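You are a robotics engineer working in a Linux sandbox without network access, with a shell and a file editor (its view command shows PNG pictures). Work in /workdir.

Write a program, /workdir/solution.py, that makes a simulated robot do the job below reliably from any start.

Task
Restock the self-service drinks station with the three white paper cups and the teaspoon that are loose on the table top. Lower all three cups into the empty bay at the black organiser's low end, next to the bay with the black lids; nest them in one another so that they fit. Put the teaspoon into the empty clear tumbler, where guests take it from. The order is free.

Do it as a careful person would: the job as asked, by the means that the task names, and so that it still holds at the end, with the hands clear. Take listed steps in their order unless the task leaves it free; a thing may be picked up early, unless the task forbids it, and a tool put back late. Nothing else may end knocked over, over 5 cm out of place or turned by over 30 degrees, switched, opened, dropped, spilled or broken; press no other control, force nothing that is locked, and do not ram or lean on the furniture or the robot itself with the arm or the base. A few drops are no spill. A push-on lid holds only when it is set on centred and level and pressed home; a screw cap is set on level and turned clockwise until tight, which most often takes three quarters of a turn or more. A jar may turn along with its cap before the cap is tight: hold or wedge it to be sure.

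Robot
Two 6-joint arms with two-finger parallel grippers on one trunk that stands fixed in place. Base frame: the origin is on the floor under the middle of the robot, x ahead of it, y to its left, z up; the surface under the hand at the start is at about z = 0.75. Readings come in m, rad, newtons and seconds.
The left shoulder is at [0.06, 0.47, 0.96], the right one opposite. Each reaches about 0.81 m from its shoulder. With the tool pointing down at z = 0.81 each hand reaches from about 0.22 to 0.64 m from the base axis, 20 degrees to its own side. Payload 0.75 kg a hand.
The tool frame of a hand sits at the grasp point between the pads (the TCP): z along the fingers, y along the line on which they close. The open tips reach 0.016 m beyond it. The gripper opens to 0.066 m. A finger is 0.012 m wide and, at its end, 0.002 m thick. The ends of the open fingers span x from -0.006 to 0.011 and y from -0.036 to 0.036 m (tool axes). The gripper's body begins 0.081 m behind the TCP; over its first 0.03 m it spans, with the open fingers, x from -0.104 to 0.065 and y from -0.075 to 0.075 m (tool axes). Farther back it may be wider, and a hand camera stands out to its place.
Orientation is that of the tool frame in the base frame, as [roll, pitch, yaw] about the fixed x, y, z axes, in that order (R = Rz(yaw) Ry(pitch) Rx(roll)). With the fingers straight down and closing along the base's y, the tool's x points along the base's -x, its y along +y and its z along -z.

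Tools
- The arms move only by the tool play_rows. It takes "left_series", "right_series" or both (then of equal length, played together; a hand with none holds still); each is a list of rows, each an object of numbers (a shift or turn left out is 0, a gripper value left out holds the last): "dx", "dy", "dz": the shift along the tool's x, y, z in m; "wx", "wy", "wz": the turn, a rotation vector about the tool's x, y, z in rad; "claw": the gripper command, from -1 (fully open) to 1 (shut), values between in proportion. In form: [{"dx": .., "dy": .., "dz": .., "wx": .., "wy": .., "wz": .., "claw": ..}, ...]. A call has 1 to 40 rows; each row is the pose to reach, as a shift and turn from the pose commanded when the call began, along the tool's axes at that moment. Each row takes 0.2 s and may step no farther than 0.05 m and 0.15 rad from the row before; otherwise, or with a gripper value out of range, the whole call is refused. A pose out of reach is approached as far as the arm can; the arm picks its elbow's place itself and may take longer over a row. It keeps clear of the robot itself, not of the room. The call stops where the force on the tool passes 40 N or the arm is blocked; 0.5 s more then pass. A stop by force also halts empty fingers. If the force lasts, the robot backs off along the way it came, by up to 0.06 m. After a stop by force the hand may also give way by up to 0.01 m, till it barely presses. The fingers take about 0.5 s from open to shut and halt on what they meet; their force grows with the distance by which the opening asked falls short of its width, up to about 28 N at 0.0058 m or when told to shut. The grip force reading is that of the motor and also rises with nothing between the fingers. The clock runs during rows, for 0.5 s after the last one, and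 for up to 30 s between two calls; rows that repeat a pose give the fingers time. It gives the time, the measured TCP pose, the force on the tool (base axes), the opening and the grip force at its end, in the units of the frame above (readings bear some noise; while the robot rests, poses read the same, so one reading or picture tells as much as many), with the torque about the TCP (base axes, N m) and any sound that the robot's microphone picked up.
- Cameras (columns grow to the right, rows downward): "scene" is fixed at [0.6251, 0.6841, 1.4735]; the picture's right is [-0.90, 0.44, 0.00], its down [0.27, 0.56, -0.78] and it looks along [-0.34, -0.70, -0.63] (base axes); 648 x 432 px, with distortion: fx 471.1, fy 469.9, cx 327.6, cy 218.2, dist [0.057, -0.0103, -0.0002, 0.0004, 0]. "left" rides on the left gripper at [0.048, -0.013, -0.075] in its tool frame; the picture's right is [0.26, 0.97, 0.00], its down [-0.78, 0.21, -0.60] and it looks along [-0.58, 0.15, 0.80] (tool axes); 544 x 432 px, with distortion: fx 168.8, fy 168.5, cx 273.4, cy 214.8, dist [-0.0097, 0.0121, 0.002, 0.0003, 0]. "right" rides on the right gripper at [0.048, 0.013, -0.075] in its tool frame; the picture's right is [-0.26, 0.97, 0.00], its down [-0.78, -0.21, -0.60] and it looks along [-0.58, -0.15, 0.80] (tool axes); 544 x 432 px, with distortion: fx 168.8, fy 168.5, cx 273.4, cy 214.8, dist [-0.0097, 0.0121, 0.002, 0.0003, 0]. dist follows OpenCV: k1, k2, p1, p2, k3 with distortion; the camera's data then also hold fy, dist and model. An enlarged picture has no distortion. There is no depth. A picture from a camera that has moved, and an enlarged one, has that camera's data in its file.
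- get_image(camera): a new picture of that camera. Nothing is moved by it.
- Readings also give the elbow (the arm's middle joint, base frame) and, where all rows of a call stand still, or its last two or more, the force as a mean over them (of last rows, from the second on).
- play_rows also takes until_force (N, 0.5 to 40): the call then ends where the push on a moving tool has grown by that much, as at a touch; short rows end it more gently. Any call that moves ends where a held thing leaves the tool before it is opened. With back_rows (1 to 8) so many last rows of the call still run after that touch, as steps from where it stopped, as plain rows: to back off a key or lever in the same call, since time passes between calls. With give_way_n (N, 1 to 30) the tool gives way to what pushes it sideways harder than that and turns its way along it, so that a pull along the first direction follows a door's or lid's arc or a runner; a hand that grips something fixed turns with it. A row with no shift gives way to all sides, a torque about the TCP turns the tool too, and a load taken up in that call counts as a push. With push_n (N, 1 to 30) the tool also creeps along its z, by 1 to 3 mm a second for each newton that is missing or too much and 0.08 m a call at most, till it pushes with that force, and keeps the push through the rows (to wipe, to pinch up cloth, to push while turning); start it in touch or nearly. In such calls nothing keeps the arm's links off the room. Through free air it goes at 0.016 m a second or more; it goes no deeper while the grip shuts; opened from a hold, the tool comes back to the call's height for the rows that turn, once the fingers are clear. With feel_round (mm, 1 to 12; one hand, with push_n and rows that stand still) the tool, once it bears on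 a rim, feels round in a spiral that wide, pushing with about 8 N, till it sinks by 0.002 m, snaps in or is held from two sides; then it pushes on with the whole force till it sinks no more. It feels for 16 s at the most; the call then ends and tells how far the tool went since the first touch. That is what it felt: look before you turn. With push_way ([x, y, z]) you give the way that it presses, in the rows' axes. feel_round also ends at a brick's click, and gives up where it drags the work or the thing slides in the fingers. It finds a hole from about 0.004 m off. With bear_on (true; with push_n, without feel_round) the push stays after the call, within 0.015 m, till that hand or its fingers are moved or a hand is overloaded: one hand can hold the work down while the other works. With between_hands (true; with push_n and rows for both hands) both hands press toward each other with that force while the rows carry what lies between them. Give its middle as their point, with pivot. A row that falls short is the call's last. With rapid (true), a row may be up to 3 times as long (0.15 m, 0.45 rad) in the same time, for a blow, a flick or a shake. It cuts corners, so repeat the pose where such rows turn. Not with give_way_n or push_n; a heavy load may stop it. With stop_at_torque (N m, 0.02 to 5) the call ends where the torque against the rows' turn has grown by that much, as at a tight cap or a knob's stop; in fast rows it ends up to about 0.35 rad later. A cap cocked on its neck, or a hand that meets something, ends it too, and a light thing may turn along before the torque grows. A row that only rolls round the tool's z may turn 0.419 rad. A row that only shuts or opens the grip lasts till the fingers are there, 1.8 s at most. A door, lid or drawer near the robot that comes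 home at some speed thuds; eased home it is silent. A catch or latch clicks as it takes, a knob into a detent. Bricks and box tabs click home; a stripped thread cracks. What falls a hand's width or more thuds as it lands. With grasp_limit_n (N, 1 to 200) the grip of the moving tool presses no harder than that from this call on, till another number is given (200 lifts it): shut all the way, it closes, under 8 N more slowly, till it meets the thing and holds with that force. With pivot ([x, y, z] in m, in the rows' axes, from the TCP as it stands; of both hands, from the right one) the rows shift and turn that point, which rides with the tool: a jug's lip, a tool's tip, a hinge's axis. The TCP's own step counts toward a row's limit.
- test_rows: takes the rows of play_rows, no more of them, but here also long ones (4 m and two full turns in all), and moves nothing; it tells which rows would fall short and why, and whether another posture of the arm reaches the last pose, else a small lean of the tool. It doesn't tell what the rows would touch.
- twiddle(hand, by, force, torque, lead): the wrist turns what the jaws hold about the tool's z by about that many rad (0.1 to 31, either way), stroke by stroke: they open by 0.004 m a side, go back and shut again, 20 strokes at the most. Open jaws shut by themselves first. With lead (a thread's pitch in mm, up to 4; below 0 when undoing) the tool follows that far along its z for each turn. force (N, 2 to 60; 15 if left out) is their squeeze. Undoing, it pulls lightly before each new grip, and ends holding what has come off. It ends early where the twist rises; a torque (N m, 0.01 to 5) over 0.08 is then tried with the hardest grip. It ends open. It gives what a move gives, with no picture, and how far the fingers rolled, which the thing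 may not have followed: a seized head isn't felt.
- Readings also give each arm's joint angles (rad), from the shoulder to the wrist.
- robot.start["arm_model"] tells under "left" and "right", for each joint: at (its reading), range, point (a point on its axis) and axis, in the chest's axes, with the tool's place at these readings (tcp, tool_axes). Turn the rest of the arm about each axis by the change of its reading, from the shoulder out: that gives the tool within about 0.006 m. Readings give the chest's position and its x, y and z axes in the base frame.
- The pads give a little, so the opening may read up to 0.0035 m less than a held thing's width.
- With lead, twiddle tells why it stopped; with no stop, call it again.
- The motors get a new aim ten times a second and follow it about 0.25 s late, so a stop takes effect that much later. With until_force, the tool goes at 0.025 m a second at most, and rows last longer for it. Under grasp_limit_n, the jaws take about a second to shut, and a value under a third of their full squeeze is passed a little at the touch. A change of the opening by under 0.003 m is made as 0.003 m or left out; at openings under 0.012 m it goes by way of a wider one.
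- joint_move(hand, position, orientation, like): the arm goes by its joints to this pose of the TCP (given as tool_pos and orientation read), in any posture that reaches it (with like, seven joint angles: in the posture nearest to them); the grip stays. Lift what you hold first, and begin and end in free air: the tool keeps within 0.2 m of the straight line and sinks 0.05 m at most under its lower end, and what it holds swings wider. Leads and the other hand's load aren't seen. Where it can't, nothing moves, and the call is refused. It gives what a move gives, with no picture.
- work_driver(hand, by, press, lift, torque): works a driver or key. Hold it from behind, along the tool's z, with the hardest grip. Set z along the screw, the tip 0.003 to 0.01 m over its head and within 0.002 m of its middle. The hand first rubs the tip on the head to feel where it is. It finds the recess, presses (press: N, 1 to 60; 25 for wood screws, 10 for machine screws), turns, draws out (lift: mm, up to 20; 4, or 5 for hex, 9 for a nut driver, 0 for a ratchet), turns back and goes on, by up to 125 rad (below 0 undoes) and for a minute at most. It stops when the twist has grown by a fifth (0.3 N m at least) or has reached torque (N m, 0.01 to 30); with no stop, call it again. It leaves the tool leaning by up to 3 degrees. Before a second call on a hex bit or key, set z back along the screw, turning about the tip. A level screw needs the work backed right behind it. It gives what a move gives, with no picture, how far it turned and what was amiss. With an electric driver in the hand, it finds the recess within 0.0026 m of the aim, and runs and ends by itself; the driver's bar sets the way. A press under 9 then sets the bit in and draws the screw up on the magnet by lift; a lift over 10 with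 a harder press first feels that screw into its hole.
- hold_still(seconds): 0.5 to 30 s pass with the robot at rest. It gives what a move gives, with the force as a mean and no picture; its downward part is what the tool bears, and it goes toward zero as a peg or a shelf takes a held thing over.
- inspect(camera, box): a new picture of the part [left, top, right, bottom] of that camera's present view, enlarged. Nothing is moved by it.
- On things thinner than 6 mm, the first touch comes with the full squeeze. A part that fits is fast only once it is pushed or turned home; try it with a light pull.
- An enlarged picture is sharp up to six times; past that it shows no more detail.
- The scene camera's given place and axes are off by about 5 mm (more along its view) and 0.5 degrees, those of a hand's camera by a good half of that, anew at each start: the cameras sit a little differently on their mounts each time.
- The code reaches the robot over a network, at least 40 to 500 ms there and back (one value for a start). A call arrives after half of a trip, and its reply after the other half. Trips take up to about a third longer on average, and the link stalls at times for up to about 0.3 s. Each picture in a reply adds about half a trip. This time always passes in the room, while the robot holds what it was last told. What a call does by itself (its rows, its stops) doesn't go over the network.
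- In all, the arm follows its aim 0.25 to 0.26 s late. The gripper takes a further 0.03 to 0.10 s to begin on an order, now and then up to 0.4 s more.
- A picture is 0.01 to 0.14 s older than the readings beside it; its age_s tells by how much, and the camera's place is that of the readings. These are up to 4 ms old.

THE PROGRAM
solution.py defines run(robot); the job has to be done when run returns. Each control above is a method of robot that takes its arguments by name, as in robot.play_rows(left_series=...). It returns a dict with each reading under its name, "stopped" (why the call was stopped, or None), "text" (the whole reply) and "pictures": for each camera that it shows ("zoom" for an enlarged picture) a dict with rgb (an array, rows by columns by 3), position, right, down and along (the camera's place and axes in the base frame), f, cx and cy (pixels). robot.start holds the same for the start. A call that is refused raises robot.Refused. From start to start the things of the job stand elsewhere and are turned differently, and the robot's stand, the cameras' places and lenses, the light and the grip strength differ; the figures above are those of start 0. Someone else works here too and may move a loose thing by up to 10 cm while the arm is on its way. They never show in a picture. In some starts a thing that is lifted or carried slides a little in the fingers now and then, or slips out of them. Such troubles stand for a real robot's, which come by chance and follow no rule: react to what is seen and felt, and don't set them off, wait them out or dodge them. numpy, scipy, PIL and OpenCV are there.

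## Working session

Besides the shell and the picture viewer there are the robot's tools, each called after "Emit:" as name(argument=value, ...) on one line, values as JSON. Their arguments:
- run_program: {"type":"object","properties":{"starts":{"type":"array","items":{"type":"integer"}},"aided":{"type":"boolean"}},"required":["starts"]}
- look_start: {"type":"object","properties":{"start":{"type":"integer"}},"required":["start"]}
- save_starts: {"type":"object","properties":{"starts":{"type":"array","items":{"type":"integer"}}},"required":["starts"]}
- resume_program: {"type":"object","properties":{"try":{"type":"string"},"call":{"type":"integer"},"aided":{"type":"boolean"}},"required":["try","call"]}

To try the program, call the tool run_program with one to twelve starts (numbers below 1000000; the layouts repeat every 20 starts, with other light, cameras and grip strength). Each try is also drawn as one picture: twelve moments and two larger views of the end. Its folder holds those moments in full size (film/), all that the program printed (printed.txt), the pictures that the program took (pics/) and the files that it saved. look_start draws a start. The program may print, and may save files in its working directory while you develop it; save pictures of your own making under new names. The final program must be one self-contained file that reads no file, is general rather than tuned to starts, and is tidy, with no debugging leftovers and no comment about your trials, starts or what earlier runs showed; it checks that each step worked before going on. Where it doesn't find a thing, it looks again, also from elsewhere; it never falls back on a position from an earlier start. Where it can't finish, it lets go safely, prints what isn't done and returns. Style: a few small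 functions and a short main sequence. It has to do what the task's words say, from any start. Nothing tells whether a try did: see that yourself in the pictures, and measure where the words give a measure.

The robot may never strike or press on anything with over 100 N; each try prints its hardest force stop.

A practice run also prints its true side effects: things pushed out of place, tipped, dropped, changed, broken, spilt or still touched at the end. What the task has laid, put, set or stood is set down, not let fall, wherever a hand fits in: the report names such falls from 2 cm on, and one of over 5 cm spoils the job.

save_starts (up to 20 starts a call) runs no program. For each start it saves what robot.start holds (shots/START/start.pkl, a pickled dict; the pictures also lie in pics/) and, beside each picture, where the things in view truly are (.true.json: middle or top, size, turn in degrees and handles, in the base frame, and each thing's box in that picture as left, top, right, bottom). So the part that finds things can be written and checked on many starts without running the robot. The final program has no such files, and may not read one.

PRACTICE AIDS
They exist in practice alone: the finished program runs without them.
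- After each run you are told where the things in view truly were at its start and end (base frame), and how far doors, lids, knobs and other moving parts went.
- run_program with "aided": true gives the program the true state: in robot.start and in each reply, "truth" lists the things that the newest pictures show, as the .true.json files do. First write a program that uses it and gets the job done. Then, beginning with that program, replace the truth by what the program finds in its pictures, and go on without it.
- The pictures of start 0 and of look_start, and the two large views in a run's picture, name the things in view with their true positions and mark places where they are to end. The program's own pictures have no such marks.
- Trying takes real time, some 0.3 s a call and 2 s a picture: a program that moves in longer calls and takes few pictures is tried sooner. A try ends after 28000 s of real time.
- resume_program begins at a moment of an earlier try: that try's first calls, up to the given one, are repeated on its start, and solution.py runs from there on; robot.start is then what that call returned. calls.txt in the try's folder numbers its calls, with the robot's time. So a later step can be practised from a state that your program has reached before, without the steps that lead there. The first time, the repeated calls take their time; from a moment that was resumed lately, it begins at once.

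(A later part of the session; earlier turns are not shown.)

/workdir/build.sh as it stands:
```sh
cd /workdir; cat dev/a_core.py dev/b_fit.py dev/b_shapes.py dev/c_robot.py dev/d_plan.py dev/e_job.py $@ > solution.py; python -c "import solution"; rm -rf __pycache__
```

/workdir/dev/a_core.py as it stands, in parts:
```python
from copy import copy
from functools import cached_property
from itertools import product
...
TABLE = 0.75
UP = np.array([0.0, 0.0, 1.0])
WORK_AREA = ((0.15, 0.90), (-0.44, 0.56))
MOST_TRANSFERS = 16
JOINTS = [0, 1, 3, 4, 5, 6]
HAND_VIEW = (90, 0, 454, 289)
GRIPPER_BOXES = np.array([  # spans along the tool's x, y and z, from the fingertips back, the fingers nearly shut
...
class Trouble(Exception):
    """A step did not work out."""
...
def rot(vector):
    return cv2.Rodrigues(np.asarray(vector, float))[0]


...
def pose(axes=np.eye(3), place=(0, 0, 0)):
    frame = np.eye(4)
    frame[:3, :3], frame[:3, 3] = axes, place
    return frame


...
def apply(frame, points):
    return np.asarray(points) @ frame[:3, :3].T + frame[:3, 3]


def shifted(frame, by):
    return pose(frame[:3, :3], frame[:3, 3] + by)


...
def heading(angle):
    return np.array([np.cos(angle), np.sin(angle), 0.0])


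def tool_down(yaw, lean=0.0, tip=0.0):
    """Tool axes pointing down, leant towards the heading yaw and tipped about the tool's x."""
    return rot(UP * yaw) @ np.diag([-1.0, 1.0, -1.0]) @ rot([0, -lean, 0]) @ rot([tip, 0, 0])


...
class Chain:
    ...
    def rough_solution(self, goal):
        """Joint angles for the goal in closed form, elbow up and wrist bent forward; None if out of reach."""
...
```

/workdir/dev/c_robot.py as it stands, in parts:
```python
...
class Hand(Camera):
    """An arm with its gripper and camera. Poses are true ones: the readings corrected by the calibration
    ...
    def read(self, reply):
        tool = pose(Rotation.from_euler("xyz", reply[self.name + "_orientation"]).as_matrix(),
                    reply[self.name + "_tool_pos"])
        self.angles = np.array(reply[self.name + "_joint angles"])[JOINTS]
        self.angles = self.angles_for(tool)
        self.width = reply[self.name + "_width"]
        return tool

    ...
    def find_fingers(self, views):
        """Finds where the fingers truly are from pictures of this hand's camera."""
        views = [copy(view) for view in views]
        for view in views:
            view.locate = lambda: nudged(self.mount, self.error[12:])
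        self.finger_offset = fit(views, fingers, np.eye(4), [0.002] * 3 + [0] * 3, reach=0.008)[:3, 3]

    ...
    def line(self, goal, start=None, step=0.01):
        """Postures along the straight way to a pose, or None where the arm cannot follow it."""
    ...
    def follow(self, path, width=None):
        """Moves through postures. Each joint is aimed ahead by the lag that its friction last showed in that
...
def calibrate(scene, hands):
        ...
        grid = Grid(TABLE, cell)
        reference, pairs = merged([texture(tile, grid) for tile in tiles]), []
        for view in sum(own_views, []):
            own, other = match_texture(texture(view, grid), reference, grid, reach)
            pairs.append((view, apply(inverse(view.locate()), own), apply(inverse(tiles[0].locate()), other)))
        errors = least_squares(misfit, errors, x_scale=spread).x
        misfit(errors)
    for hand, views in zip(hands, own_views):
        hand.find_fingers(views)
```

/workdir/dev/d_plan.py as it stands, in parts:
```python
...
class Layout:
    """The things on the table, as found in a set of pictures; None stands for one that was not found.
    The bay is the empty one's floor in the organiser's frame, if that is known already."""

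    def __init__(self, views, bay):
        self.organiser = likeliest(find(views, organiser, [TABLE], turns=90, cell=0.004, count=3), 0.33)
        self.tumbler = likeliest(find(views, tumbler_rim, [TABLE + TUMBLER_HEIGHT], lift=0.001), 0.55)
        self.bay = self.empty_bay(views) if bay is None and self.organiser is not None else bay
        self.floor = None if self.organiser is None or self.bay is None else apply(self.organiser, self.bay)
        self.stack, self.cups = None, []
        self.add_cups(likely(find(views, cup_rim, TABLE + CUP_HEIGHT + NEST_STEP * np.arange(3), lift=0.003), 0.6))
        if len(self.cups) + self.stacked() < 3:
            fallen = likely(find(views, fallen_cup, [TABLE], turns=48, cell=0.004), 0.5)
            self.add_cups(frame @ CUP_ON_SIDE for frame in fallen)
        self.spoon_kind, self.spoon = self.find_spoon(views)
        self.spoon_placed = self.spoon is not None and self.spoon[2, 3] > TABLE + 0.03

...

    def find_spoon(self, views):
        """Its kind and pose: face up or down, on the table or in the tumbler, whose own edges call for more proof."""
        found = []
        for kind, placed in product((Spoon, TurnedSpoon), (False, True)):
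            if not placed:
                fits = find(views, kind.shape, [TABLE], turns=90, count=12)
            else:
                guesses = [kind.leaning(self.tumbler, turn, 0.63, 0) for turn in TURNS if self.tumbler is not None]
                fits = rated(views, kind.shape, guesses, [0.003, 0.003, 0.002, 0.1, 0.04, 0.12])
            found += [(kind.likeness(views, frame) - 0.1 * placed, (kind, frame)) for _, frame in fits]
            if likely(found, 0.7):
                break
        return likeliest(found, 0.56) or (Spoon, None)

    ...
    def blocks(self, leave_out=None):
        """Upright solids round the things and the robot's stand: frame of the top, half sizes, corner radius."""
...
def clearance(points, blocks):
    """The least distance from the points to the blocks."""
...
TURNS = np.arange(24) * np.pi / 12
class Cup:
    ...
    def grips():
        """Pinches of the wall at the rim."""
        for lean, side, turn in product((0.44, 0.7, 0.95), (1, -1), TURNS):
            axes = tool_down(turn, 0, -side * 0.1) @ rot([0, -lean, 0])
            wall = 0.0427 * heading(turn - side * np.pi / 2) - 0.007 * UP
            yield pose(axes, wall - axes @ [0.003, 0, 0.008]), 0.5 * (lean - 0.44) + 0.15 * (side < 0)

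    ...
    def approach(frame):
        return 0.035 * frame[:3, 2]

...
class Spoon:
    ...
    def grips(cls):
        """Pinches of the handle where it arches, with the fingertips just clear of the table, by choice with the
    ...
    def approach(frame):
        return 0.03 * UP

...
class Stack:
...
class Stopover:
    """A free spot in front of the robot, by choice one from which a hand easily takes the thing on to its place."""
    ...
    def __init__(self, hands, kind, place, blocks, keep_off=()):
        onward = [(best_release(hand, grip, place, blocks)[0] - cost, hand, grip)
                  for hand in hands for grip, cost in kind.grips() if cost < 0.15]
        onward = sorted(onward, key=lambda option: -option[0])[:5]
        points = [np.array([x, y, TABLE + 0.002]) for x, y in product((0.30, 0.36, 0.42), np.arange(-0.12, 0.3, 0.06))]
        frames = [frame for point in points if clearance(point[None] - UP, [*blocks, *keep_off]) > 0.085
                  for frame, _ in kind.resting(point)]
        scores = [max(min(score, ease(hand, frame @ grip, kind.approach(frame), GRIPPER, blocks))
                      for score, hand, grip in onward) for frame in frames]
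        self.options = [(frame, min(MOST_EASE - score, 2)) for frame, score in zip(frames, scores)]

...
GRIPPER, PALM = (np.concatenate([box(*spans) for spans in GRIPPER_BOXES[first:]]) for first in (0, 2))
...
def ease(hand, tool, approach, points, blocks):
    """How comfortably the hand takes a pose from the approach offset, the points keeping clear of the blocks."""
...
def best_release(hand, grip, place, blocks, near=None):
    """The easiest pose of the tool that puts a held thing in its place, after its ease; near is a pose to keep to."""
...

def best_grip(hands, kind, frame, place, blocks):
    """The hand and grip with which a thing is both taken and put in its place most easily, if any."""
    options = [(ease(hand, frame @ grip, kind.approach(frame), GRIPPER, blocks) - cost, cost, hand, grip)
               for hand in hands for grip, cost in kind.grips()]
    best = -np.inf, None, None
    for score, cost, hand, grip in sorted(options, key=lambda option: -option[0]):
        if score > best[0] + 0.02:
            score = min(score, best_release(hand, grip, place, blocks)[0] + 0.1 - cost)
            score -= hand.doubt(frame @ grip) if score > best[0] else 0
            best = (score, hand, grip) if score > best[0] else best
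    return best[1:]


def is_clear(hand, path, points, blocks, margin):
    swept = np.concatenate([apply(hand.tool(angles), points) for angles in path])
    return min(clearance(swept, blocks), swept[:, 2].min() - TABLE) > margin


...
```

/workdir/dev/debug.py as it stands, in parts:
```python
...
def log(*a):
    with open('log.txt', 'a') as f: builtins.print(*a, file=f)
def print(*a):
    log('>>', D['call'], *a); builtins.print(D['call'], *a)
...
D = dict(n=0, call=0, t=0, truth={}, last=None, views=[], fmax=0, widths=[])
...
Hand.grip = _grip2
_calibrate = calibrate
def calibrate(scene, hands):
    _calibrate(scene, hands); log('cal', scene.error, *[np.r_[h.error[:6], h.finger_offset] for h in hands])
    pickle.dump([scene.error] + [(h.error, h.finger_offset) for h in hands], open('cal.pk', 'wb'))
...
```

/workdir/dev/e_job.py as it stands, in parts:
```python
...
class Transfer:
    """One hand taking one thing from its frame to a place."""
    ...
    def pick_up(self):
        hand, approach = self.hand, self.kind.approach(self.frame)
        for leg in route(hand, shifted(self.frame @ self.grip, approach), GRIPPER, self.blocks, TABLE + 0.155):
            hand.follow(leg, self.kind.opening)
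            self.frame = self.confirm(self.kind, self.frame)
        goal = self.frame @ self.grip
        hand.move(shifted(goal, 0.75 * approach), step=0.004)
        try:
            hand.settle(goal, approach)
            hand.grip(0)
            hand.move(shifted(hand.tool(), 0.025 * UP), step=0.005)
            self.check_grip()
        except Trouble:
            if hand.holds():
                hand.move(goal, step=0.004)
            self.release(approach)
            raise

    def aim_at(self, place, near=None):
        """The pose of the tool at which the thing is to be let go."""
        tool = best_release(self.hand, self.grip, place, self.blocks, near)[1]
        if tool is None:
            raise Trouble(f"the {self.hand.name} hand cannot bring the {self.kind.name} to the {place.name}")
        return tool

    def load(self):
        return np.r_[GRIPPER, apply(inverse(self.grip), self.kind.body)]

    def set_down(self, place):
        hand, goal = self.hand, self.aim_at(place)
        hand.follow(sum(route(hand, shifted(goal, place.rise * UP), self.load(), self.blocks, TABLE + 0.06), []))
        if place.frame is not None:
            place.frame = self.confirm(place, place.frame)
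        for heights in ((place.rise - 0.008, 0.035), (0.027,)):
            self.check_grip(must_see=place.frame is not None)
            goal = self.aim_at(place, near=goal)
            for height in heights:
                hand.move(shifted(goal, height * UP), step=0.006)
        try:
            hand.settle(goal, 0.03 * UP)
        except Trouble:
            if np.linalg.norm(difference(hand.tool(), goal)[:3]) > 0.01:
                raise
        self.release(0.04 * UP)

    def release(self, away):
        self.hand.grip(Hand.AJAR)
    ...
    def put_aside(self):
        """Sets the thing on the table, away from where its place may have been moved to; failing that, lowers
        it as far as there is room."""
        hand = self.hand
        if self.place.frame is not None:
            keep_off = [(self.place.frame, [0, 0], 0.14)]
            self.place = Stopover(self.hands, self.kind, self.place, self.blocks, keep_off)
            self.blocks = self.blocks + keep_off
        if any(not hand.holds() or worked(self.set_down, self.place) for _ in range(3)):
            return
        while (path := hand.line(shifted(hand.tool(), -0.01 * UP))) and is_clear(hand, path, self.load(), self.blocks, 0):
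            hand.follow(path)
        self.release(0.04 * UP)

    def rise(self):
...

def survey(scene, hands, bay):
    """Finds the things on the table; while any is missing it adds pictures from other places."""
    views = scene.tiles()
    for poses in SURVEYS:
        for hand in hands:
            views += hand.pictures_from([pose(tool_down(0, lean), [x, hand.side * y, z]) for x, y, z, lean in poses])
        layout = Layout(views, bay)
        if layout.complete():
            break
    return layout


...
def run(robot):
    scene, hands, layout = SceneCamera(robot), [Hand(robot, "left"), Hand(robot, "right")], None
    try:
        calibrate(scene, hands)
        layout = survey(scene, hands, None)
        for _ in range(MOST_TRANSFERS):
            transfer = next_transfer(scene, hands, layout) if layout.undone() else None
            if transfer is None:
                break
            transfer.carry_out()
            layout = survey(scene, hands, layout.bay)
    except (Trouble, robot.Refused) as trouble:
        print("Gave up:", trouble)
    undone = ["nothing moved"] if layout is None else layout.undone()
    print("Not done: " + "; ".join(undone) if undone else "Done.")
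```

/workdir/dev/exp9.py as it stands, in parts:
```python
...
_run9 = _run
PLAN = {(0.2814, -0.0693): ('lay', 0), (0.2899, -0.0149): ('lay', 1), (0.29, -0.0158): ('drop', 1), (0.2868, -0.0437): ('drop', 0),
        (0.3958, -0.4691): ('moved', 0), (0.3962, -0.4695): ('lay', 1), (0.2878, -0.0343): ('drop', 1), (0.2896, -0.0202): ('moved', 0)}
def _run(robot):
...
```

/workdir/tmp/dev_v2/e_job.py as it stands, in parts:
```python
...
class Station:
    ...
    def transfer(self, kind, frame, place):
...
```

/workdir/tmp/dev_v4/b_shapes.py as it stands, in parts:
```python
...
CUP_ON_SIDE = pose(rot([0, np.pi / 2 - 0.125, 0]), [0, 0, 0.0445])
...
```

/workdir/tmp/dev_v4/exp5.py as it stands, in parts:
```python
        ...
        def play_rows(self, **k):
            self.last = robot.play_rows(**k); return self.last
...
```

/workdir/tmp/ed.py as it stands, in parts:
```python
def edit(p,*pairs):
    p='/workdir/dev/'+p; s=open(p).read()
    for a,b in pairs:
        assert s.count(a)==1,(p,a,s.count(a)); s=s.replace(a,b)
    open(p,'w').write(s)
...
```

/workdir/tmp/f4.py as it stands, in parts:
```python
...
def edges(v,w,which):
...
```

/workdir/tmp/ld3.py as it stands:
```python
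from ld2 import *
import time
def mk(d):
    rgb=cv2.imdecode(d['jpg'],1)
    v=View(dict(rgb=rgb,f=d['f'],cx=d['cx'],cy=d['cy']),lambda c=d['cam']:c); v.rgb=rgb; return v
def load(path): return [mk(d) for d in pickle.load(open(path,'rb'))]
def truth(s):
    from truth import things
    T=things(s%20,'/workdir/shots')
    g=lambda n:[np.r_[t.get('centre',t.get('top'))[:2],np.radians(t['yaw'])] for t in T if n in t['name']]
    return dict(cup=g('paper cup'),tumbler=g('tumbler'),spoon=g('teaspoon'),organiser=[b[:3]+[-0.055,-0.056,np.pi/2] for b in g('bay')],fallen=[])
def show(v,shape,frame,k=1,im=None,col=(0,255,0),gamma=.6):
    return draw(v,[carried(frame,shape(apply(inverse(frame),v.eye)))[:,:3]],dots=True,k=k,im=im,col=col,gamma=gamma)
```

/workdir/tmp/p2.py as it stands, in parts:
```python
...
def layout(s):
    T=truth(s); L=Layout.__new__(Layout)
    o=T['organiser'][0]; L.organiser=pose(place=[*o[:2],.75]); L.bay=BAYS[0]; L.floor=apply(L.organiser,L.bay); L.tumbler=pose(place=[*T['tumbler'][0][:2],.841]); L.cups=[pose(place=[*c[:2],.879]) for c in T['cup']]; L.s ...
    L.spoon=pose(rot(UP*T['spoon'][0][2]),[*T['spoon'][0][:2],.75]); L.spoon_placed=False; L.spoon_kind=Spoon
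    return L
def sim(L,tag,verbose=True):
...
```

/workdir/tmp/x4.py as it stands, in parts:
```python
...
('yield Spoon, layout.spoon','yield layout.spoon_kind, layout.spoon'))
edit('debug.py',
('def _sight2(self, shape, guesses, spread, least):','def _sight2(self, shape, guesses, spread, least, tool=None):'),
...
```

```bash
cd /workdir/tmp; cat ld2.py | head -30; cat > p5.py <<'EOF'
from p2 import *
L=layout(13); L.stack=pose(place=L.floor+.145*UP); L.spoon_placed=True
for (x,y,yaw) in [(0.292,0.178,np.radians(-170)),(0.303,0.211,np.radians(-167))]:
    f=pose(rot(UP*yaw),[x,y,TABLE])@CUP_ON_SIDE; L.cups=[f]; B=L.blocks(leave_out=f)
    for h in H:
        for g,c in Cup.grips():
            t=f@g
            if t[2,2]<-0.3 and abs(t[2,1])<0.5:
                gap=min(clearance(apply(t,GRIPPER),B),apply(t,PALM)[:,2].min()-TABLE)
                q=h.chain.rough_solution(t)
                print(h.name,t[:3,2],round(c,2),'gap',round(gap,3),'q',q,round(ease(h,t,Cup.approach(f),GRIPPER,B),2))
    break
EOF
python p5.py | head -70
```

```text
import sys,pickle,os
src=''.join(open('/workdir/dev/'+f).read() for f in sorted(os.listdir('/workdir/dev')) if f[1]=='_' and f.endswith('.py'))
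exec(compile(src,'all','exec'))
np.set_printoptions(suppress=True,precision=2,linewidth=180)
def mk(d):
    return View(dict(rgb=d['rgb'],f=d['focus'][0],fy=d['focus'][1],cx=d['centre'][0],cy=d['centre'][1],dist=d['dist']),lambda c=d['cam']:c)
def draw(v,polys,k=1,gamma=0.6,col=(0,255,0),dots=False,im=None):
    if im is None: im=cv2.resize((255*(v.rgb[...,::-1]/255)**gamma).astype(np.uint8),None,fx=k,fy=k,interpolation=cv2.INTER_CUBIC)
    for P in polys:
        uv=(v.project(np.array(P,float))+0.5)*k-0.5
        if dots:
            for u in uv:
                if abs(u).max()<9000: cv2.circle(im,tuple(np.round(u*16).astype(int)),16,col,-1,cv2.LINE_AA,4)
        elif np.abs(uv).max()<9000: cv2.polylines(im,[np.round(uv*16).astype(np.int32)],False,col,1,cv2.LINE_AA,4)
    return im
def mont(ims,n,name='/workdir/tmp/a.png'):
    h=max(i.shape[0] for i in ims); w=max(i.shape[1] for i in ims)
    ims=[cv2.copyMakeBorder(i,0,h-i.shape[0],0,w-i.shape[1],0) for i in ims]
    while len(ims)%n: ims.append(ims[0]*0)
    cv2.imwrite(name,np.vstack([np.hstack(ims[i:i+n]) for i in range(0,len(ims),n)]))
def boxlines(lo,hi):
    L=[]
    for ax in range(3):
        o=[i for i in range(3) if i!=ax]
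        for a in (lo,hi):
            for b in (lo,hi):
                p=np.zeros(3);q=np.zeros(3);p[ax]=lo[ax];q[ax]=hi[ax];p[o[0]]=q[o[0]]=a[o[0]];p[o[1]]=q[o[1]]=b[o[1]];L.append([p,q])
    return np.array(L)
left [ 0.84  0.06 -0.53] 0.0 gap -0.011 q [ 1.36  0.5   2.4  -1.56  0.99 -0.26] -inf
left [ 0.87 -0.05 -0.5 ] 0.0 gap -0.031 q [ 1.37  0.57  2.46 -1.76  1.03  0.18] -inf
left [ 0.81  0.28 -0.52] 0.0 gap 0.0 q [ 1.36  0.5   2.23 -1.22  1.12 -1.07] -inf
left [ 0.82  0.17 -0.54] 0.0 gap -0.001 q [ 1.36  0.48  2.32 -1.37  1.03 -0.69] -inf
left [ 0.81  0.23 -0.53] 0.15 gap -0.011 q [ 1.37  0.67  1.92 -1.19  1.14 -0.62] -inf
left [ 0.83  0.12 -0.54] 0.15 gap -0.001 q [ 1.37  0.59  2.03 -1.3   1.05 -0.31] -inf
left [ 0.85  0.01 -0.52] 0.15 gap 0.0 q [ 1.36  0.53  2.14 -1.46  1.    0.04] -inf
left [ 0.8   0.34 -0.5 ] 0.15 gap -0.031 q [ 1.38  0.76  1.82 -1.11  1.24 -0.9 ] -inf
left [ 0.68  0.04 -0.73] 0.13 gap 0.0 q [ 1.24  0.35  2.4  -1.4   0.73 -0.57] -inf
left [ 0.71 -0.12 -0.69] 0.13 gap 0.0 q [ 1.23  0.39  2.51 -1.84  0.71  0.05] -inf
left [ 0.63  0.37 -0.69] 0.13 gap 0.0 q [ 1.27  0.44  2.12 -0.94  1.07 -1.38] -inf
left [ 0.65  0.21 -0.73] 0.13 gap 0.0 q [ 1.25  0.37  2.27 -1.1   0.87 -1.04] -inf
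left [ 0.65  0.19 -0.73] 0.28 gap 0.0 q [ 1.29  0.55  1.94 -0.99  0.95 -0.85] -inf
left [ 0.68  0.03 -0.73] 0.28 gap 0.0 q [ 1.27  0.46  2.09 -1.19  0.79 -0.5 ] -inf
left [ 0.71 -0.13 -0.69] 0.28 gap 0.0 q [ 1.26  0.38  2.24 -1.51  0.7  -0.03] -inf
left [ 0.63  0.35 -0.69] 0.28 gap 0.0 q [ 1.3   0.67  1.8  -0.89  1.13 -1.12] -inf
left [ 0.48  0.02 -0.88] 0.26 gap 0.0 q [ 1.1   0.26  2.36 -1.01  0.54 -1.07] -inf
left [ 0.52 -0.18 -0.84] 0.26 gap 0.0 q [ 1.06  0.26  2.5  -1.77  0.38 -0.2 ] -inf
left [ 0.41  0.43 -0.8 ] 0.26 gap 0.0 q [ 1.17  0.43  2.01 -0.67  1.1  -1.66] -inf
left [ 0.44  0.23 -0.87] 0.26 gap 0.0 q [ 1.14  0.32  2.19 -0.75  0.82 -1.45] -inf
left [ 0.46  0.14 -0.88] 0.41 gap 0.0 q [ 1.18  0.48  1.93 -0.71  0.82 -1.17] -inf
left [ 0.49 -0.07 -0.87] 0.41 gap 0.0 q [ 1.15  0.36  2.11 -0.91  0.56 -0.86] -inf
left [ 0.54 -0.27 -0.8 ] 0.41 gap 0.0 q [ 1.11  0.28  2.28 -1.47  0.38 -0.2 ] -inf
left [ 0.42  0.35 -0.84] 0.41 gap 0.0 q [ 1.21  0.62  1.75 -0.63  1.07 -1.37] -inf
right [ 0.84  0.06 -0.53] 0.0 gap -0.011 q None -inf
right [ 0.87 -0.05 -0.5 ] 0.0 gap -0.031 q None -inf
right [ 0.81  0.28 -0.52] 0.0 gap 0.0 q None -inf
right [ 0.82  0.17 -0.54] 0.0 gap -0.001 q None -inf
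right [ 0.81  0.23 -0.53] 0.15 gap -0.011 q [ 1.44  1.12  0.92 -1.18  0.99 -1.33] -inf
right [ 0.83  0.12 -0.54] 0.15 gap -0.001 q [ 1.45  1.21  0.67 -1.07  1.18 -1.73] -inf
right [ 0.85  0.01 -0.52] 0.15 gap 0.0 q None -inf
right [ 0.8   0.34 -0.5 ] 0.15 gap -0.031 q [ 1.43  1.08  1.07 -1.35  0.86 -0.91] -inf
right [ 0.68  0.04 -0.73] 0.13 gap 0.0 q None -inf
right [ 0.71 -0.12 -0.69] 0.13 gap 0.0 q None -inf
right [ 0.63  0.37 -0.69] 0.13 gap 0.0 q None -inf
right [ 0.65  0.21 -0.73] 0.13 gap 0.0 q None -inf
right [ 0.65  0.19 -0.73] 0.28 gap 0.0 q [ 1.38  1.1   0.81 -0.8   1.   -1.66] -inf
right [ 0.68  0.03 -0.73] 0.28 gap 0.0 q None -inf
right [ 0.71 -0.13 -0.69] 0.28 gap 0.0 q None -inf
right [ 0.63  0.35 -0.69] 0.28 gap 0.0 q [ 1.36  1.    1.08 -0.97  0.72 -1.26] -inf
right [ 0.48  0.02 -0.88] 0.26 gap 0.0 q None -inf
right [ 0.52 -0.18 -0.84] 0.26 gap 0.0 q None -inf
right [ 0.41  0.43 -0.8 ] 0.26 gap 0.0 q None -inf
right [ 0.44  0.23 -0.87] 0.26 gap 0.0 q None -inf
right [ 0.46  0.14 -0.88] 0.41 gap 0.0 q [ 1.32  1.18  0.54 -0.46  1.18 -1.97] -inf
right [ 0.49 -0.07 -0.87] 0.41 gap 0.0 q None -inf
right [ 0.54 -0.27 -0.8 ] 0.41 gap 0.0 q None -inf
right [ 0.42  0.35 -0.84] 0.41 gap 0.0 q [ 1.29  0.99  1.   -0.49  0.73 -1.72] -inf
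```

```bash
cd /workdir; sed -n 296,304p runs/017_start34/calls.txt; cat > solution.py <<'EOF'
import numpy as np
from scipy.spatial.transform import Rotation
def run(robot):
    def show(tag, r):
        t = [x for x in robot.get_image(camera='scene').get('truth', []) if x['name'] == 'teaspoon']
        print(tag, r['t'], r['right_width'], r['right_grasp_force'], r['right_tool_pos'], r['stopped'], [(x['centre'], x['tilt'], x['yaw']) for x in t])
    for k in range(4):
        r = robot.hold_still(seconds=0.5 if k == 0 else 5); show('wait', r)
    for k in range(6):
        d = Rotation.from_euler('xyz', r['right_orientation']).as_matrix().T @ [0, 0, 0.012]
        r = robot.play_rows(right_series=[dict(dx=d[0] * s, dy=d[1] * s, dz=d[2] * s) for s in (0.33, 0.67, 1, 1)]); show('up', r)
EOF
```

```text
296 958.6 s play_rows
297 960.3 s play_rows
298 962.0 s play_rows
299 964.2 s play_rows
300 964.5 s inspect
301 965.0 s inspect
302 969.0 s play_rows
303 973.9 s play_rows
304 981.0 s play_rows
```

Emit:
resume_program(try="017_start34", call=301, aided=true)

```text
start 34: the program ran to its end; ended at 998 s after 20 calls; force stops 0; side effects: none; picture: runs/018_start34/film.png
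truly, at the start (base frame, m): paper cup middle [0.407, 0.131, 0.815], turned -15.0 degrees; front left organiser bay top [0.596, 0.163, 0.753], turned -90.0 degrees; paper cup middle [0.341, 0.307, 0.815], turned -55.0 degrees; paper cup middle [0.275, 0.157, 0.815], turned 8.0 degrees; teaspoon middle [0.232, 0.023, 0.757], turned -70.0 degrees; tumbler middle [0.55, -0.223, 0.796], turned 33.0 degrees; cup lid middle [0.596, 0.037, 0.791], turned 120.0 degrees; cup lid middle [0.596, 0.037, 0.785], turned 30.0 degrees; cup lid middle [0.596, 0.037, 0.779], turned -60.0 degrees; cup lid middle [0.313, 0.481, 0.779], turned -115.0 degrees
truly, at the end (base frame, m): paper cup middle [0.591, 0.162, 0.818], turned -90.0 degrees; front left organiser bay top [0.596, 0.163, 0.753], turned -90.0 degrees; paper cup middle [0.591, 0.162, 0.836], turned -11.0 degrees; paper cup middle [0.591, 0.162, 0.854], turned -109.0 degrees; teaspoon middle [0.209, 0.024, 0.753], turned -35.0 degrees; tumbler middle [0.55, -0.223, 0.796], turned 33.0 degrees; cup lid middle [0.596, 0.037, 0.791], turned 120.0 degrees; cup lid middle [0.596, 0.037, 0.785], turned 30.0 degrees; cup lid middle [0.596, 0.037, 0.779], turned -60.0 degrees; cup lid middle [0.313, 0.481, 0.779], turned -115.0 degrees; cup lid middle [0.313, 0.481, 0.773], turned 178.0 degrees; cup lid middle [0.313, 0.481, 0.767], turned 110.0 degrees; plastic bag middle [0.38, 0.497, 0.773]; cup lid middle [0.44, 0.509, 0.785], turned -48.0 degrees; cup lid middle [0.44, 0.509, 0.779], turned -115.0 degrees
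wait 966.4 0.0051 32.5 [0.2243, 0.0415, 0.7894] None [([0.23, 0.02, 0.77], 1, -67.0)]
wait 972.6 0.0051 32.7 [0.2249, 0.0428, 0.7923] None [([0.231, 0.022, 0.772], 1, -67.0)]
wait 978.9 0.0051 32.6 [0.2253, 0.0437, 0.7943] None [([0.231, 0.023, 0.774], 4, -67.0)]
wait 985.1 0.0051 32.4 [0.2255, 0.0442, 0.796] None [([0.231, 0.023, 0.776], 4, -67.0)]
up 987.1 0.0051 33.0 [0.2246, 0.0432, 0.8021] None [([0.23, 0.022, 0.782], 4, -67.0)]
up 989.5 0.0 25.0 [0.2238, 0.0425, 0.8155] stopped in row 4 (right hand): the held thing left the tool; the commanded pose is now the measured one [([0.209, 0.024, 0.753], 14, -35.0)]
up 991.6 0.0 25.5 [0.2224, 0.0398, 0.8154] None [([0.209, 0.024, 0.753], 14, -35.0)]
up 993.6 0.0 25.3 [0.2211, 0.0365, 0.8208] None [([0.209, 0.024, 0.753], 14, -35.0)]
up 995.6 0.0 25.1 [0.2211, 0.0369, 0.8341] None [([0.209, 0.024, 0.753], 14, -35.0)]
up 997.6 0.0 25.0 [0.2207, 0.0366, 0.8451] None [([0.209, 0.024, 0.753], 14, -35.0)]
```

```bash
cd /workdir; cp -r dev tmp/dev_v5; grep -n "def doubt\|AJAR\|misses" dev/[a-e]_*.py | cut -c1-140; cd tmp; python - <<'EOF'
from ed import *
edit('a_core.py',('MOST_TRANSFERS = 16\n','MOST_TRANSFERS = 16\nCLEAR_OF_EDGE = 0.33\n'))
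edit('d_plan.py',
('''    The bay is the empty one's floor in the organiser's frame, if that is known already."""

    def __init__(self, views, bay):
''','''    The bay is the empty one's floor in the organiser's frame, if that is known already; spoon_put tells
    whether the spoon has been let go in the tumbler."""

    def __init__(self, views, bay, spoon_put):
'''),
('self.find_spoon(views)','self.find_spoon(views, doubt=0.05 if spoon_put else 0.2)'),
('''    def find_spoon(self, views):
        """Its kind and pose: face up or down, on the table or in the tumbler, whose own edges call for more proof."""
''','''    def find_spoon(self, views, doubt):
        """Its kind and pose: face up or down, on the table or, with that doubt, among the tumbler's own edges."""
'''),
('- 0.1 * placed','- doubt * placed'),
('product((0.44, 0.7, 0.95), (1, -1), TURNS)','product((0.44, 0.7, 0.95, -0.7), (1, -1), TURNS)'),
('0.5 * (lean - 0.44) + 0.15 * (side < 0)','0.5 * abs(lean - 0.44) + 0.15 * (side < 0)'),
('np.arange(-0.12, 0.3, 0.06)','np.arange(-0.3, 0.3, 0.06)'),
('''def is_clear(hand, path, points, blocks, margin):
    swept = np.concatenate([apply(hand.tool(angles), points) for angles in path])
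    return min(clearance(swept, blocks), swept[:, 2].min() - TABLE) > margin
''','''def swept(hand, path, points):
    return np.concatenate([apply(hand.tool(angles), points) for angles in path])


def is_clear(hand, path, points, blocks, margin):
    points = swept(hand, path, points)
    return min(clearance(points, blocks), points[:, 2].min() - TABLE) > margin
'''))
edit('e_job.py',
('''            self.release(approach)
            raise
''','''            self.release(approach)
            raise
        if self.kind is not Cup:
            self.draw_in()

    def draw_in(self):
        """Brings the thing away from the table's near edge, over which it would be lost if it fell."""
        hand, tool = self.hand, self.hand.tool()
        path = hand.line(shifted(tool, (CLEAR_OF_EDGE - tool[0, 3]) * np.array([1, 0.35 * hand.side, 0])))
        if tool[0, 3] < CLEAR_OF_EDGE and path and clearance(swept(hand, path, self.load()), self.blocks) > 0.015:
            hand.follow(path)
'''),
('''        self.release(0.04 * UP)

    def release''','''        self.put_in = place
        self.release(0.04 * UP)

    def release'''),
('''kind, frame, place, blocks)

    def sight''','''kind, frame, place, blocks)
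        self.put_in = None

    def sight'''),
('def survey(scene, hands, bay):','def survey(scene, hands, bay=None, spoon_put=False):'),
('Layout(views, bay)','Layout(views, bay, spoon_put)'),
('layout = survey(scene, hands, None)','layout, spoon_put = survey(scene, hands), False'),
('''            layout = survey(scene, hands, layout.bay)''','''            spoon_put = spoon_put or isinstance(transfer.put_in, Tumbler)
            layout = survey(scene, hands, layout.bay, spoon_put)'''))
EOF
cd /workdir; sh build.sh; wc -l solution.py
cd tmp; cat > p6.py <<'EOF'
from p2 import *
Hand.doubt=lambda self,tool:0
rng=np.random.default_rng(int(sys.argv[1])); ok=[]
cases=[(13,0.292,0.178,-2.97),(18,0.303,0.211,-2.91)]+[(int(rng.integers(20)),rng.uniform(.27,.5),rng.uniform(-.1,.36),rng.uniform(0,6.3)) for _ in range(14)]
for s,x,y,yaw in cases:
    L=layout(s); L.stack=pose(place=L.floor+.145*UP); L.spoon_placed=True; L.cups=[]
    f=pose(rot(UP*yaw),[x,y,TABLE])@CUP_ON_SIDE
    if clearance(apply(f,Cup.body),L.blocks())<0 or apply(f,Cup.body)[:,0].min()<.2: continue
    L.cups=[f]; ok.append(sim(L,f'{s} {x:.2f} {y:.2f} {yaw:.1f}',False)); print(s,round(x,2),round(y,2),round(yaw,1),ok[-1],flush=True)
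print(np.mean(ok))
EOF
timeout 560 python p6.py 1 | cut -c1-200
```

```text
dev/c_robot.py:54:    OPEN, AJAR = 0.066, 0.022
dev/c_robot.py:63:        self.aim, self.lags, self.ways, self.misses = self.angles, np.zeros((3, 6)), np.zeros(6, int), []
dev/c_robot.py:141:    def doubt(self, tool):
dev/c_robot.py:143:        misses = sum(np.linalg.norm(difference(miss, tool) * [10, 10, 10, 1, 1, 1]) < 0.12 for miss in self.misses)
dev/c_robot.py:146:        return 0.2 * misses + 0.6 * barred
dev/c_robot.py:202:        self.roam(self.parking(), self.AJAR)
dev/e_job.py:89:        self.hand.grip(Hand.AJAR)
dev/e_job.py:115:            self.hand.misses.append(self.frame @ self.grip)
1241 solution.py
13 0.29 0.18 -3.0 no plan 32
13 0.29 0.18 -3.0 False
18 0.30 0.21 -2.9 no plan 34
18 0.3 0.21 -2.9 False
9 0.49 -0.03 6.0 no plan 33
9 0.49 -0.03 6.0 False
10 0.34 0.09 5.2 cup table right [ 0.64  0.08 -0.76] -0.8 0.005 [0.96 0.8  1.33 0.92 0.8  1.52] [ 0.71  0.66  1.34  0.72  0.7  -1.02] 0.13 tilt 1.57 minelbow 1.27 carry [0.03 0.06 0.07 0.08 0.07 0.07 
10 0.34 0.09 5.2 True
5 0.40 -0.09 4.7 cup table right [ 0.29 -0.32 -0.9 ] -0.4 -0.035 [0.51 0.68 1.7  1.36 1.2  1.99] [ 0.82  0.61  1.33  0.11  0.76 -0.01] 0.19 tilt 1.57 minelbow 1.16 carry [0.03 0.07 0.11 0.12 0.12 0.11
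5 0.4 -0.09 4.7 True
8 0.39 0.05 5.0 cup table right [ 0.64  0.08 -0.76] -0.8 0.005 [0.88 0.73 1.47 0.99 0.64 1.56] [ 0.71  0.66  1.34  0.72  0.7  -1.02] 0.22 tilt 1.57 minelbow 1.14 carry [0.03 0.07 0.1  0.11 0.12 0.12 0
8 0.39 0.05 5.0 True
2 0.37 -0.04 2.5 True
6 0.32 0.02 4.7 cup table right [ 0.37 -0.24 -0.9 ] -0.6 -0.028 [0.86 0.63 1.78 1.62 0.83 1.76] [ 1.04  0.59  1.37  0.14  0.74 -0.07] 0.28 tilt 1.57 minelbow 1.22 carry [0.03 0.07 0.1  0.11 0.11 0.11 
6 0.32 0.02 4.7 True
1 0.38 0.35 6.1 True
5 0.44 0.15 1.7 True
14 0.49 0.14 0.7 no plan 36
14 0.49 0.14 0.7 False
3 0.41 0.26 3.9 True
15 0.28 0.14 2.9 no plan 33
15 0.28 0.14 2.9 False
4 0.33 0.29 3.2 True
11 0.39 0.25 0.9 True
0.6666666666666666
```

```bash
cd /workdir/tmp; cat > p5.py <<'EOF'
from p2 import *
L=layout(13); L.stack=pose(place=L.floor+.145*UP); L.spoon_placed=True
for (x,y,yaw) in [(0.292,0.178,-2.97),(0.28,0.14,2.9)]:
    f=pose(rot(UP*yaw),[x,y,TABLE])@CUP_ON_SIDE; L.cups=[f]; B=L.blocks(leave_out=f)
    S=Stopover(H,Cup,Stack(L),B)
    for h in H:
      for lean,side,turn in product((0.95,1.15,-0.7,-0.95,-1.15),(1,-1),TURNS):
        axes = tool_down(turn, 0, -side * 0.1) @ rot([0, -lean, 0])
        g=pose(axes, 0.0427 * heading(turn - side * np.pi / 2) - 0.007 * UP - axes @ [0.003, 0, 0.008])
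        t=f@g; e=ease(h,t,Cup.approach(f),GRIPPER,B)
        if e>-9: print(x,h.name,lean,side,t[:3,2],round(e,2),'release',round(best_release(h,g,Stack(L),B)[0],2),round(best_release(h,g,S,B)[0],2),flush=True)
EOF
timeout 500 python p5.py | head -50
```

```text
0.292 left 1.15 1 [ 0.29  0.01 -0.96] 0.17 release 0.18 0.17
0.292 left 1.15 1 [ 0.21  0.92 -0.32] 0.08 release 0.18 0.17
0.292 left 1.15 1 [ 0.21  0.82 -0.54] 0.31 release 0.18 0.17
0.292 left 1.15 1 [ 0.21  0.66 -0.72] 0.37 release 0.18 0.17
0.292 left 1.15 1 [ 0.23  0.47 -0.86] 0.37 release 0.18 0.17
0.292 left 1.15 1 [ 0.25  0.24 -0.94] 0.3 release 0.18 0.17
0.292 left 1.15 -1 [ 0.28  0.09 -0.96] 0.18 release 0.18 0.17
0.292 left 1.15 -1 [ 0.32 -0.14 -0.94] 0.2 release 0.18 0.17
0.292 left -0.95 1 [ 0.46  0.14 -0.88] 0.11 release 0.27 0.23
0.292 left -0.95 1 [ 0.49 -0.07 -0.87] 0.19 release 0.27 0.23
0.292 left -0.95 -1 [ 0.39  0.75 -0.53] 0.2 release 0.27 0.23
0.292 left -0.95 -1 [ 0.4   0.61 -0.68] 0.26 release 0.27 0.24
0.292 left -0.95 -1 [ 0.41  0.43 -0.8 ] 0.27 release 0.27 0.24
0.292 left -0.95 -1 [ 0.44  0.23 -0.87] 0.22 release 0.27 0.24
0.292 left -0.95 -1 [ 0.48  0.02 -0.88] 0.08 release 0.27 0.24
0.292 left -1.15 1 [ 0.21  0.72 -0.66] 0.13 release 0.09 0.22
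0.292 left -1.15 1 [ 0.22  0.54 -0.81] 0.27 release 0.09 0.22
0.292 left -1.15 1 [ 0.24  0.32 -0.91] 0.35 release 0.09 0.22
0.292 left -1.15 1 [ 0.28  0.09 -0.96] 0.43 release 0.09 0.22
0.292 left -1.15 1 [ 0.32 -0.14 -0.94] 0.19 release 0.09 0.22
0.292 left -1.15 -1 [ 0.21  0.92 -0.32] 0.11 release 0.09 0.23
0.292 left -1.15 -1 [ 0.21  0.82 -0.54] 0.36 release 0.09 0.22
0.292 left -1.15 -1 [ 0.21  0.66 -0.72] 0.44 release 0.09 0.22
0.292 left -1.15 -1 [ 0.23  0.47 -0.86] 0.44 release 0.09 0.23
0.292 left -1.15 -1 [ 0.25  0.24 -0.94] 0.44 release 0.09 0.23
0.292 left -1.15 -1 [ 0.29  0.01 -0.96] 0.25 release 0.09 0.23
0.292 right 1.15 1 [ 0.21  0.92 -0.32] -0.07 release -inf 0.16
0.292 right 1.15 1 [ 0.21  0.66 -0.72] 0.06 release -inf 0.16
0.292 right -0.95 -1 [ 0.4   0.61 -0.68] 0.05 release -inf 0.19
0.292 right -1.15 1 [ 0.22  0.54 -0.81] 0.16 release -inf 0.21
0.292 right -1.15 1 [ 0.24  0.32 -0.91] 0.06 release -inf 0.2
0.292 right -1.15 -1 [ 0.21  0.92 -0.32] -0.01 release -inf 0.2
0.292 right -1.15 -1 [ 0.21  0.66 -0.72] 0.06 release -inf 0.18
0.28 left 1.15 1 [ 0.27 -0.11 -0.96] 0.14 release 0.18 0.17
0.28 left 1.15 1 [ 0.46  0.52 -0.72] 0.08 release 0.18 0.17
0.28 left 1.15 1 [ 0.39  0.34 -0.86] 0.3 release 0.18 0.17
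0.28 left 1.15 1 [ 0.33  0.12 -0.94] 0.29 release 0.18 0.17
0.28 left 1.15 -1 [ 0.29 -0.03 -0.96] 0.17 release 0.18 0.17
0.28 left 1.15 -1 [ 0.24 -0.26 -0.94] 0.11 release 0.18 0.17
0.28 left 1.15 -1 [ 0.16 -0.68 -0.72] -0.02 release 0.18 0.17
0.28 left 1.15 -1 [ 0.15 -0.83 -0.54] 0.22 release 0.18 0.17
0.28 left 1.15 -1 [ 0.15 -0.93 -0.32] 0.08 release 0.18 0.17
0.28 left -0.95 1 [ 0.47 -0.06 -0.88] 0.1 release 0.27 0.23
0.28 left -0.95 1 [ 0.42 -0.26 -0.87] 0.06 release 0.27 0.23
0.28 left -0.95 1 [ 0.34 -0.78 -0.53] -0.07 release 0.27 0.23
0.28 left -0.95 -1 [ 0.55  0.23 -0.8 ] 0.15 release 0.27 0.24
0.28 left -0.95 -1 [ 0.5   0.04 -0.87] 0.22 release 0.27 0.24
0.28 left -0.95 -1 [ 0.45 -0.17 -0.88] 0.03 release 0.27 0.24
0.28 left -1.15 1 [ 0.29 -0.03 -0.96] 0.38 release 0.09 0.22
0.28 left -1.15 1 [ 0.24 -0.26 -0.94] 0.14 release 0.09 0.22Traceback (most recent call last):
  File "/workdir/tmp/p5.py", line 11, in <module>
    if e>-9: print(x,h.name,lean,side,t[:3,2],round(e,2),'release',round(best_release(h,g,Stack(L),B)[0],2),round(best_release(h,g,S,B)[0],2),flush=True)
             ~~~~~^^^^^^^^^^^^^^^^^^^^^^^^^^^^^^^^^^^^^^^^^^^^^^^^^^^^^^^^^^^^^^^^^^^^^^^^^^^^^^^^^^^^^^^^^^^^^^^^^^^^^^^^^^^^^^^^^^^^^^^^^^^^^^^^^^^^^^^
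BrokenPipeError: [Errno 32] Broken pipe
Exception ignored on flushing sys.stdout:
BrokenPipeError: [Errno 32] Broken pipe
```

```bash
cd /workdir/tmp; python - <<'EOF'
from ed import *
edit('d_plan.py',('(0.44, 0.7, 0.95, -0.7)','(0.44, 0.7, 0.95, -0.95)'))
edit('e_job.py',
('''        while (path := hand.line(shifted(hand.tool(), -0.01 * UP))) and is_clear(hand, path, self.load(), self.blocks, 0):
            hand.follow(path)
        self.release(0.04 * UP)
''','''        try:
            while path := hand.line(shifted(hand.tool(), -0.01 * UP)):
                if not is_clear(hand, path, self.load(), self.blocks, 0):
                    break
                hand.follow(path)
        finally:
            self.release(0.04 * UP)
'''))
edit('c_robot.py',
('''        hand.find_fingers(views)''','''        if sum(len(own) > 0 for view, own, _ in pairs if view in views) < 2:
            raise Trouble(f"the {hand.name} hand's camera shows too little of the table to calibrate the arm")
        hand.find_fingers(views)'''))
edit('a_core.py',('from copy import copy\n','''"""Nests three paper cups in the organiser's empty low bay and stands the teaspoon in the tumbler.

The arms and cameras are first calibrated against the table's pattern. Then, over and over, the table is surveyed
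by fitting known outlines to the pictures, and one thing that is not yet in its place is carried there.
"""
from copy import copy
'''))
edit('debug.py',('_calibrate = calibrate\n','''_match = match_texture
def match_texture(*a):
    r = _match(*a); D.setdefault('matches', []).append(len(r[0])); return r
_calibrate = calibrate
'''),("log('cal', scene.error,","log('matches', D['matches']); log('cal', scene.error,"))
EOF
cd /workdir; sh build.sh; awk 'length>120{print FILENAME": "FNR": "$0}' dev/[a-e]_*.py; python -m pyflakes solution.py 2>&1 | head; python - <<'EOF'
import ast,re,collections
s=open('/workdir/solution.py').read(); t=ast.parse(s)
names=set()
for n in ast.walk(t):
    if isinstance(n,(ast.FunctionDef,ast.ClassDef)): names.add(n.name)
    if isinstance(n,ast.Name) and isinstance(n.ctx,ast.Store): names.add(n.id)
    if isinstance(n,ast.Attribute) and isinstance(n.ctx,ast.Store): names.add(n.attr)
    if isinstance(n,ast.alias): names.add(n.asname or n.name)
    if isinstance(n,ast.arg): names.add(n.arg)
used=collections.Counter([n.id for n in ast.walk(t) if isinstance(n,ast.Name) and isinstance(n.ctx,ast.Load)]+[n.attr for n in ast.walk(t) if isinstance(n,ast.Attribute) and isinstance(n.ctx,ast.Load)])
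print([n for n in names if not used[n]])
print(sorted([(n.end_lineno-n.lineno+1,n.name) for n in ast.walk(t) if isinstance(n,ast.FunctionDef)])[-8:])
EOF
```

```text
dev/b_fit.py: 60:         score = ((soft[rows, low] * (1 - part) + soft[rows, low + 1] * part) * (places > 0) * (places < last)).sum(axis=1)
dev/e_job.py: 9:         self.scene, self.hands, self.blocks, self.kind, self.frame, self.place = scene, hands, blocks, kind, frame, place
dev/e_job.py: 175:         transfer = Transfer(scene, hands, blocks, kind, frame, place if direct else Stopover(hands, kind, place, blocks))
python3.13: No module named pyflakes
['run', '_']
[(17, 'put_aside'), (17, 'set_down'), (19, 'pick_up'), (19, 'search'), (21, 'match_texture'), (21, 'rough_solution'), (22, 'edge_table'), (34, 'calibrate')]
```

```bash
cd /workdir/tmp; python - <<'EOF'
from ed import *
edit('b_fit.py',('''        score = ((soft[rows, low] * (1 - part) + soft[rows, low + 1] * part) * (places > 0) * (places < last)).sum(axis=1)
''','''        inside = (places > 0) & (places < last)
        score = ((soft[rows, low] * (1 - part) + soft[rows, low + 1] * part) * inside).sum(axis=1)
'''))
edit('e_job.py',
('''        self.scene, self.hands, self.blocks, self.kind, self.frame, self.place = scene, hands, blocks, kind, frame, place
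''','''        self.scene, self.hands, self.blocks = scene, hands, blocks
        self.kind, self.frame, self.place, self.put_in = kind, frame, place, None
'''),
('''        self.put_in = None
''',''),
('''        transfer = Transfer(scene, hands, blocks, kind, frame, place if direct else Stopover(hands, kind, place, blocks))
''','''        place = place if direct else Stopover(hands, kind, place, blocks)
        transfer = Transfer(scene, hands, blocks, kind, frame, place)
'''))
s=open('/workdir/dev/exp9.py').read()
s=s.replace("(0.3962, -0.4695): ('lay', 1), ","").replace("(0.2899, -0.0149): ('lay', 1), ","")
open('/workdir/dev/exp9.py','w').write(s)
EOF
cd /workdir; sh build.sh dev/debug.py dev/exp9.py; sed -n 1,16p dev/e_job.py
```

```text
# ---------------------------------------------------------------- the job

class Transfer:
    """One hand taking one thing from its frame to a place."""

    def __init__(self, scene, hands, blocks, kind, frame, place):
        self.scene, self.hands, self.blocks = scene, hands, blocks
        self.kind, self.frame, self.place, self.put_in = kind, frame, place, None
        self.hand, self.grip = best_grip(hands, kind, frame, place, blocks)

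    def sight(self, shape, guesses, spread, least, tool=None):
        """The exact pose of a thing near one of the guesses, from new close pictures; None if it is not there.
        The tool is that of the gripper that holds it."""
        outline = np.concatenate([apply(guess, shape(apply(inverse(guess), self.scene.given[:3, 3]))[:, :3])
```

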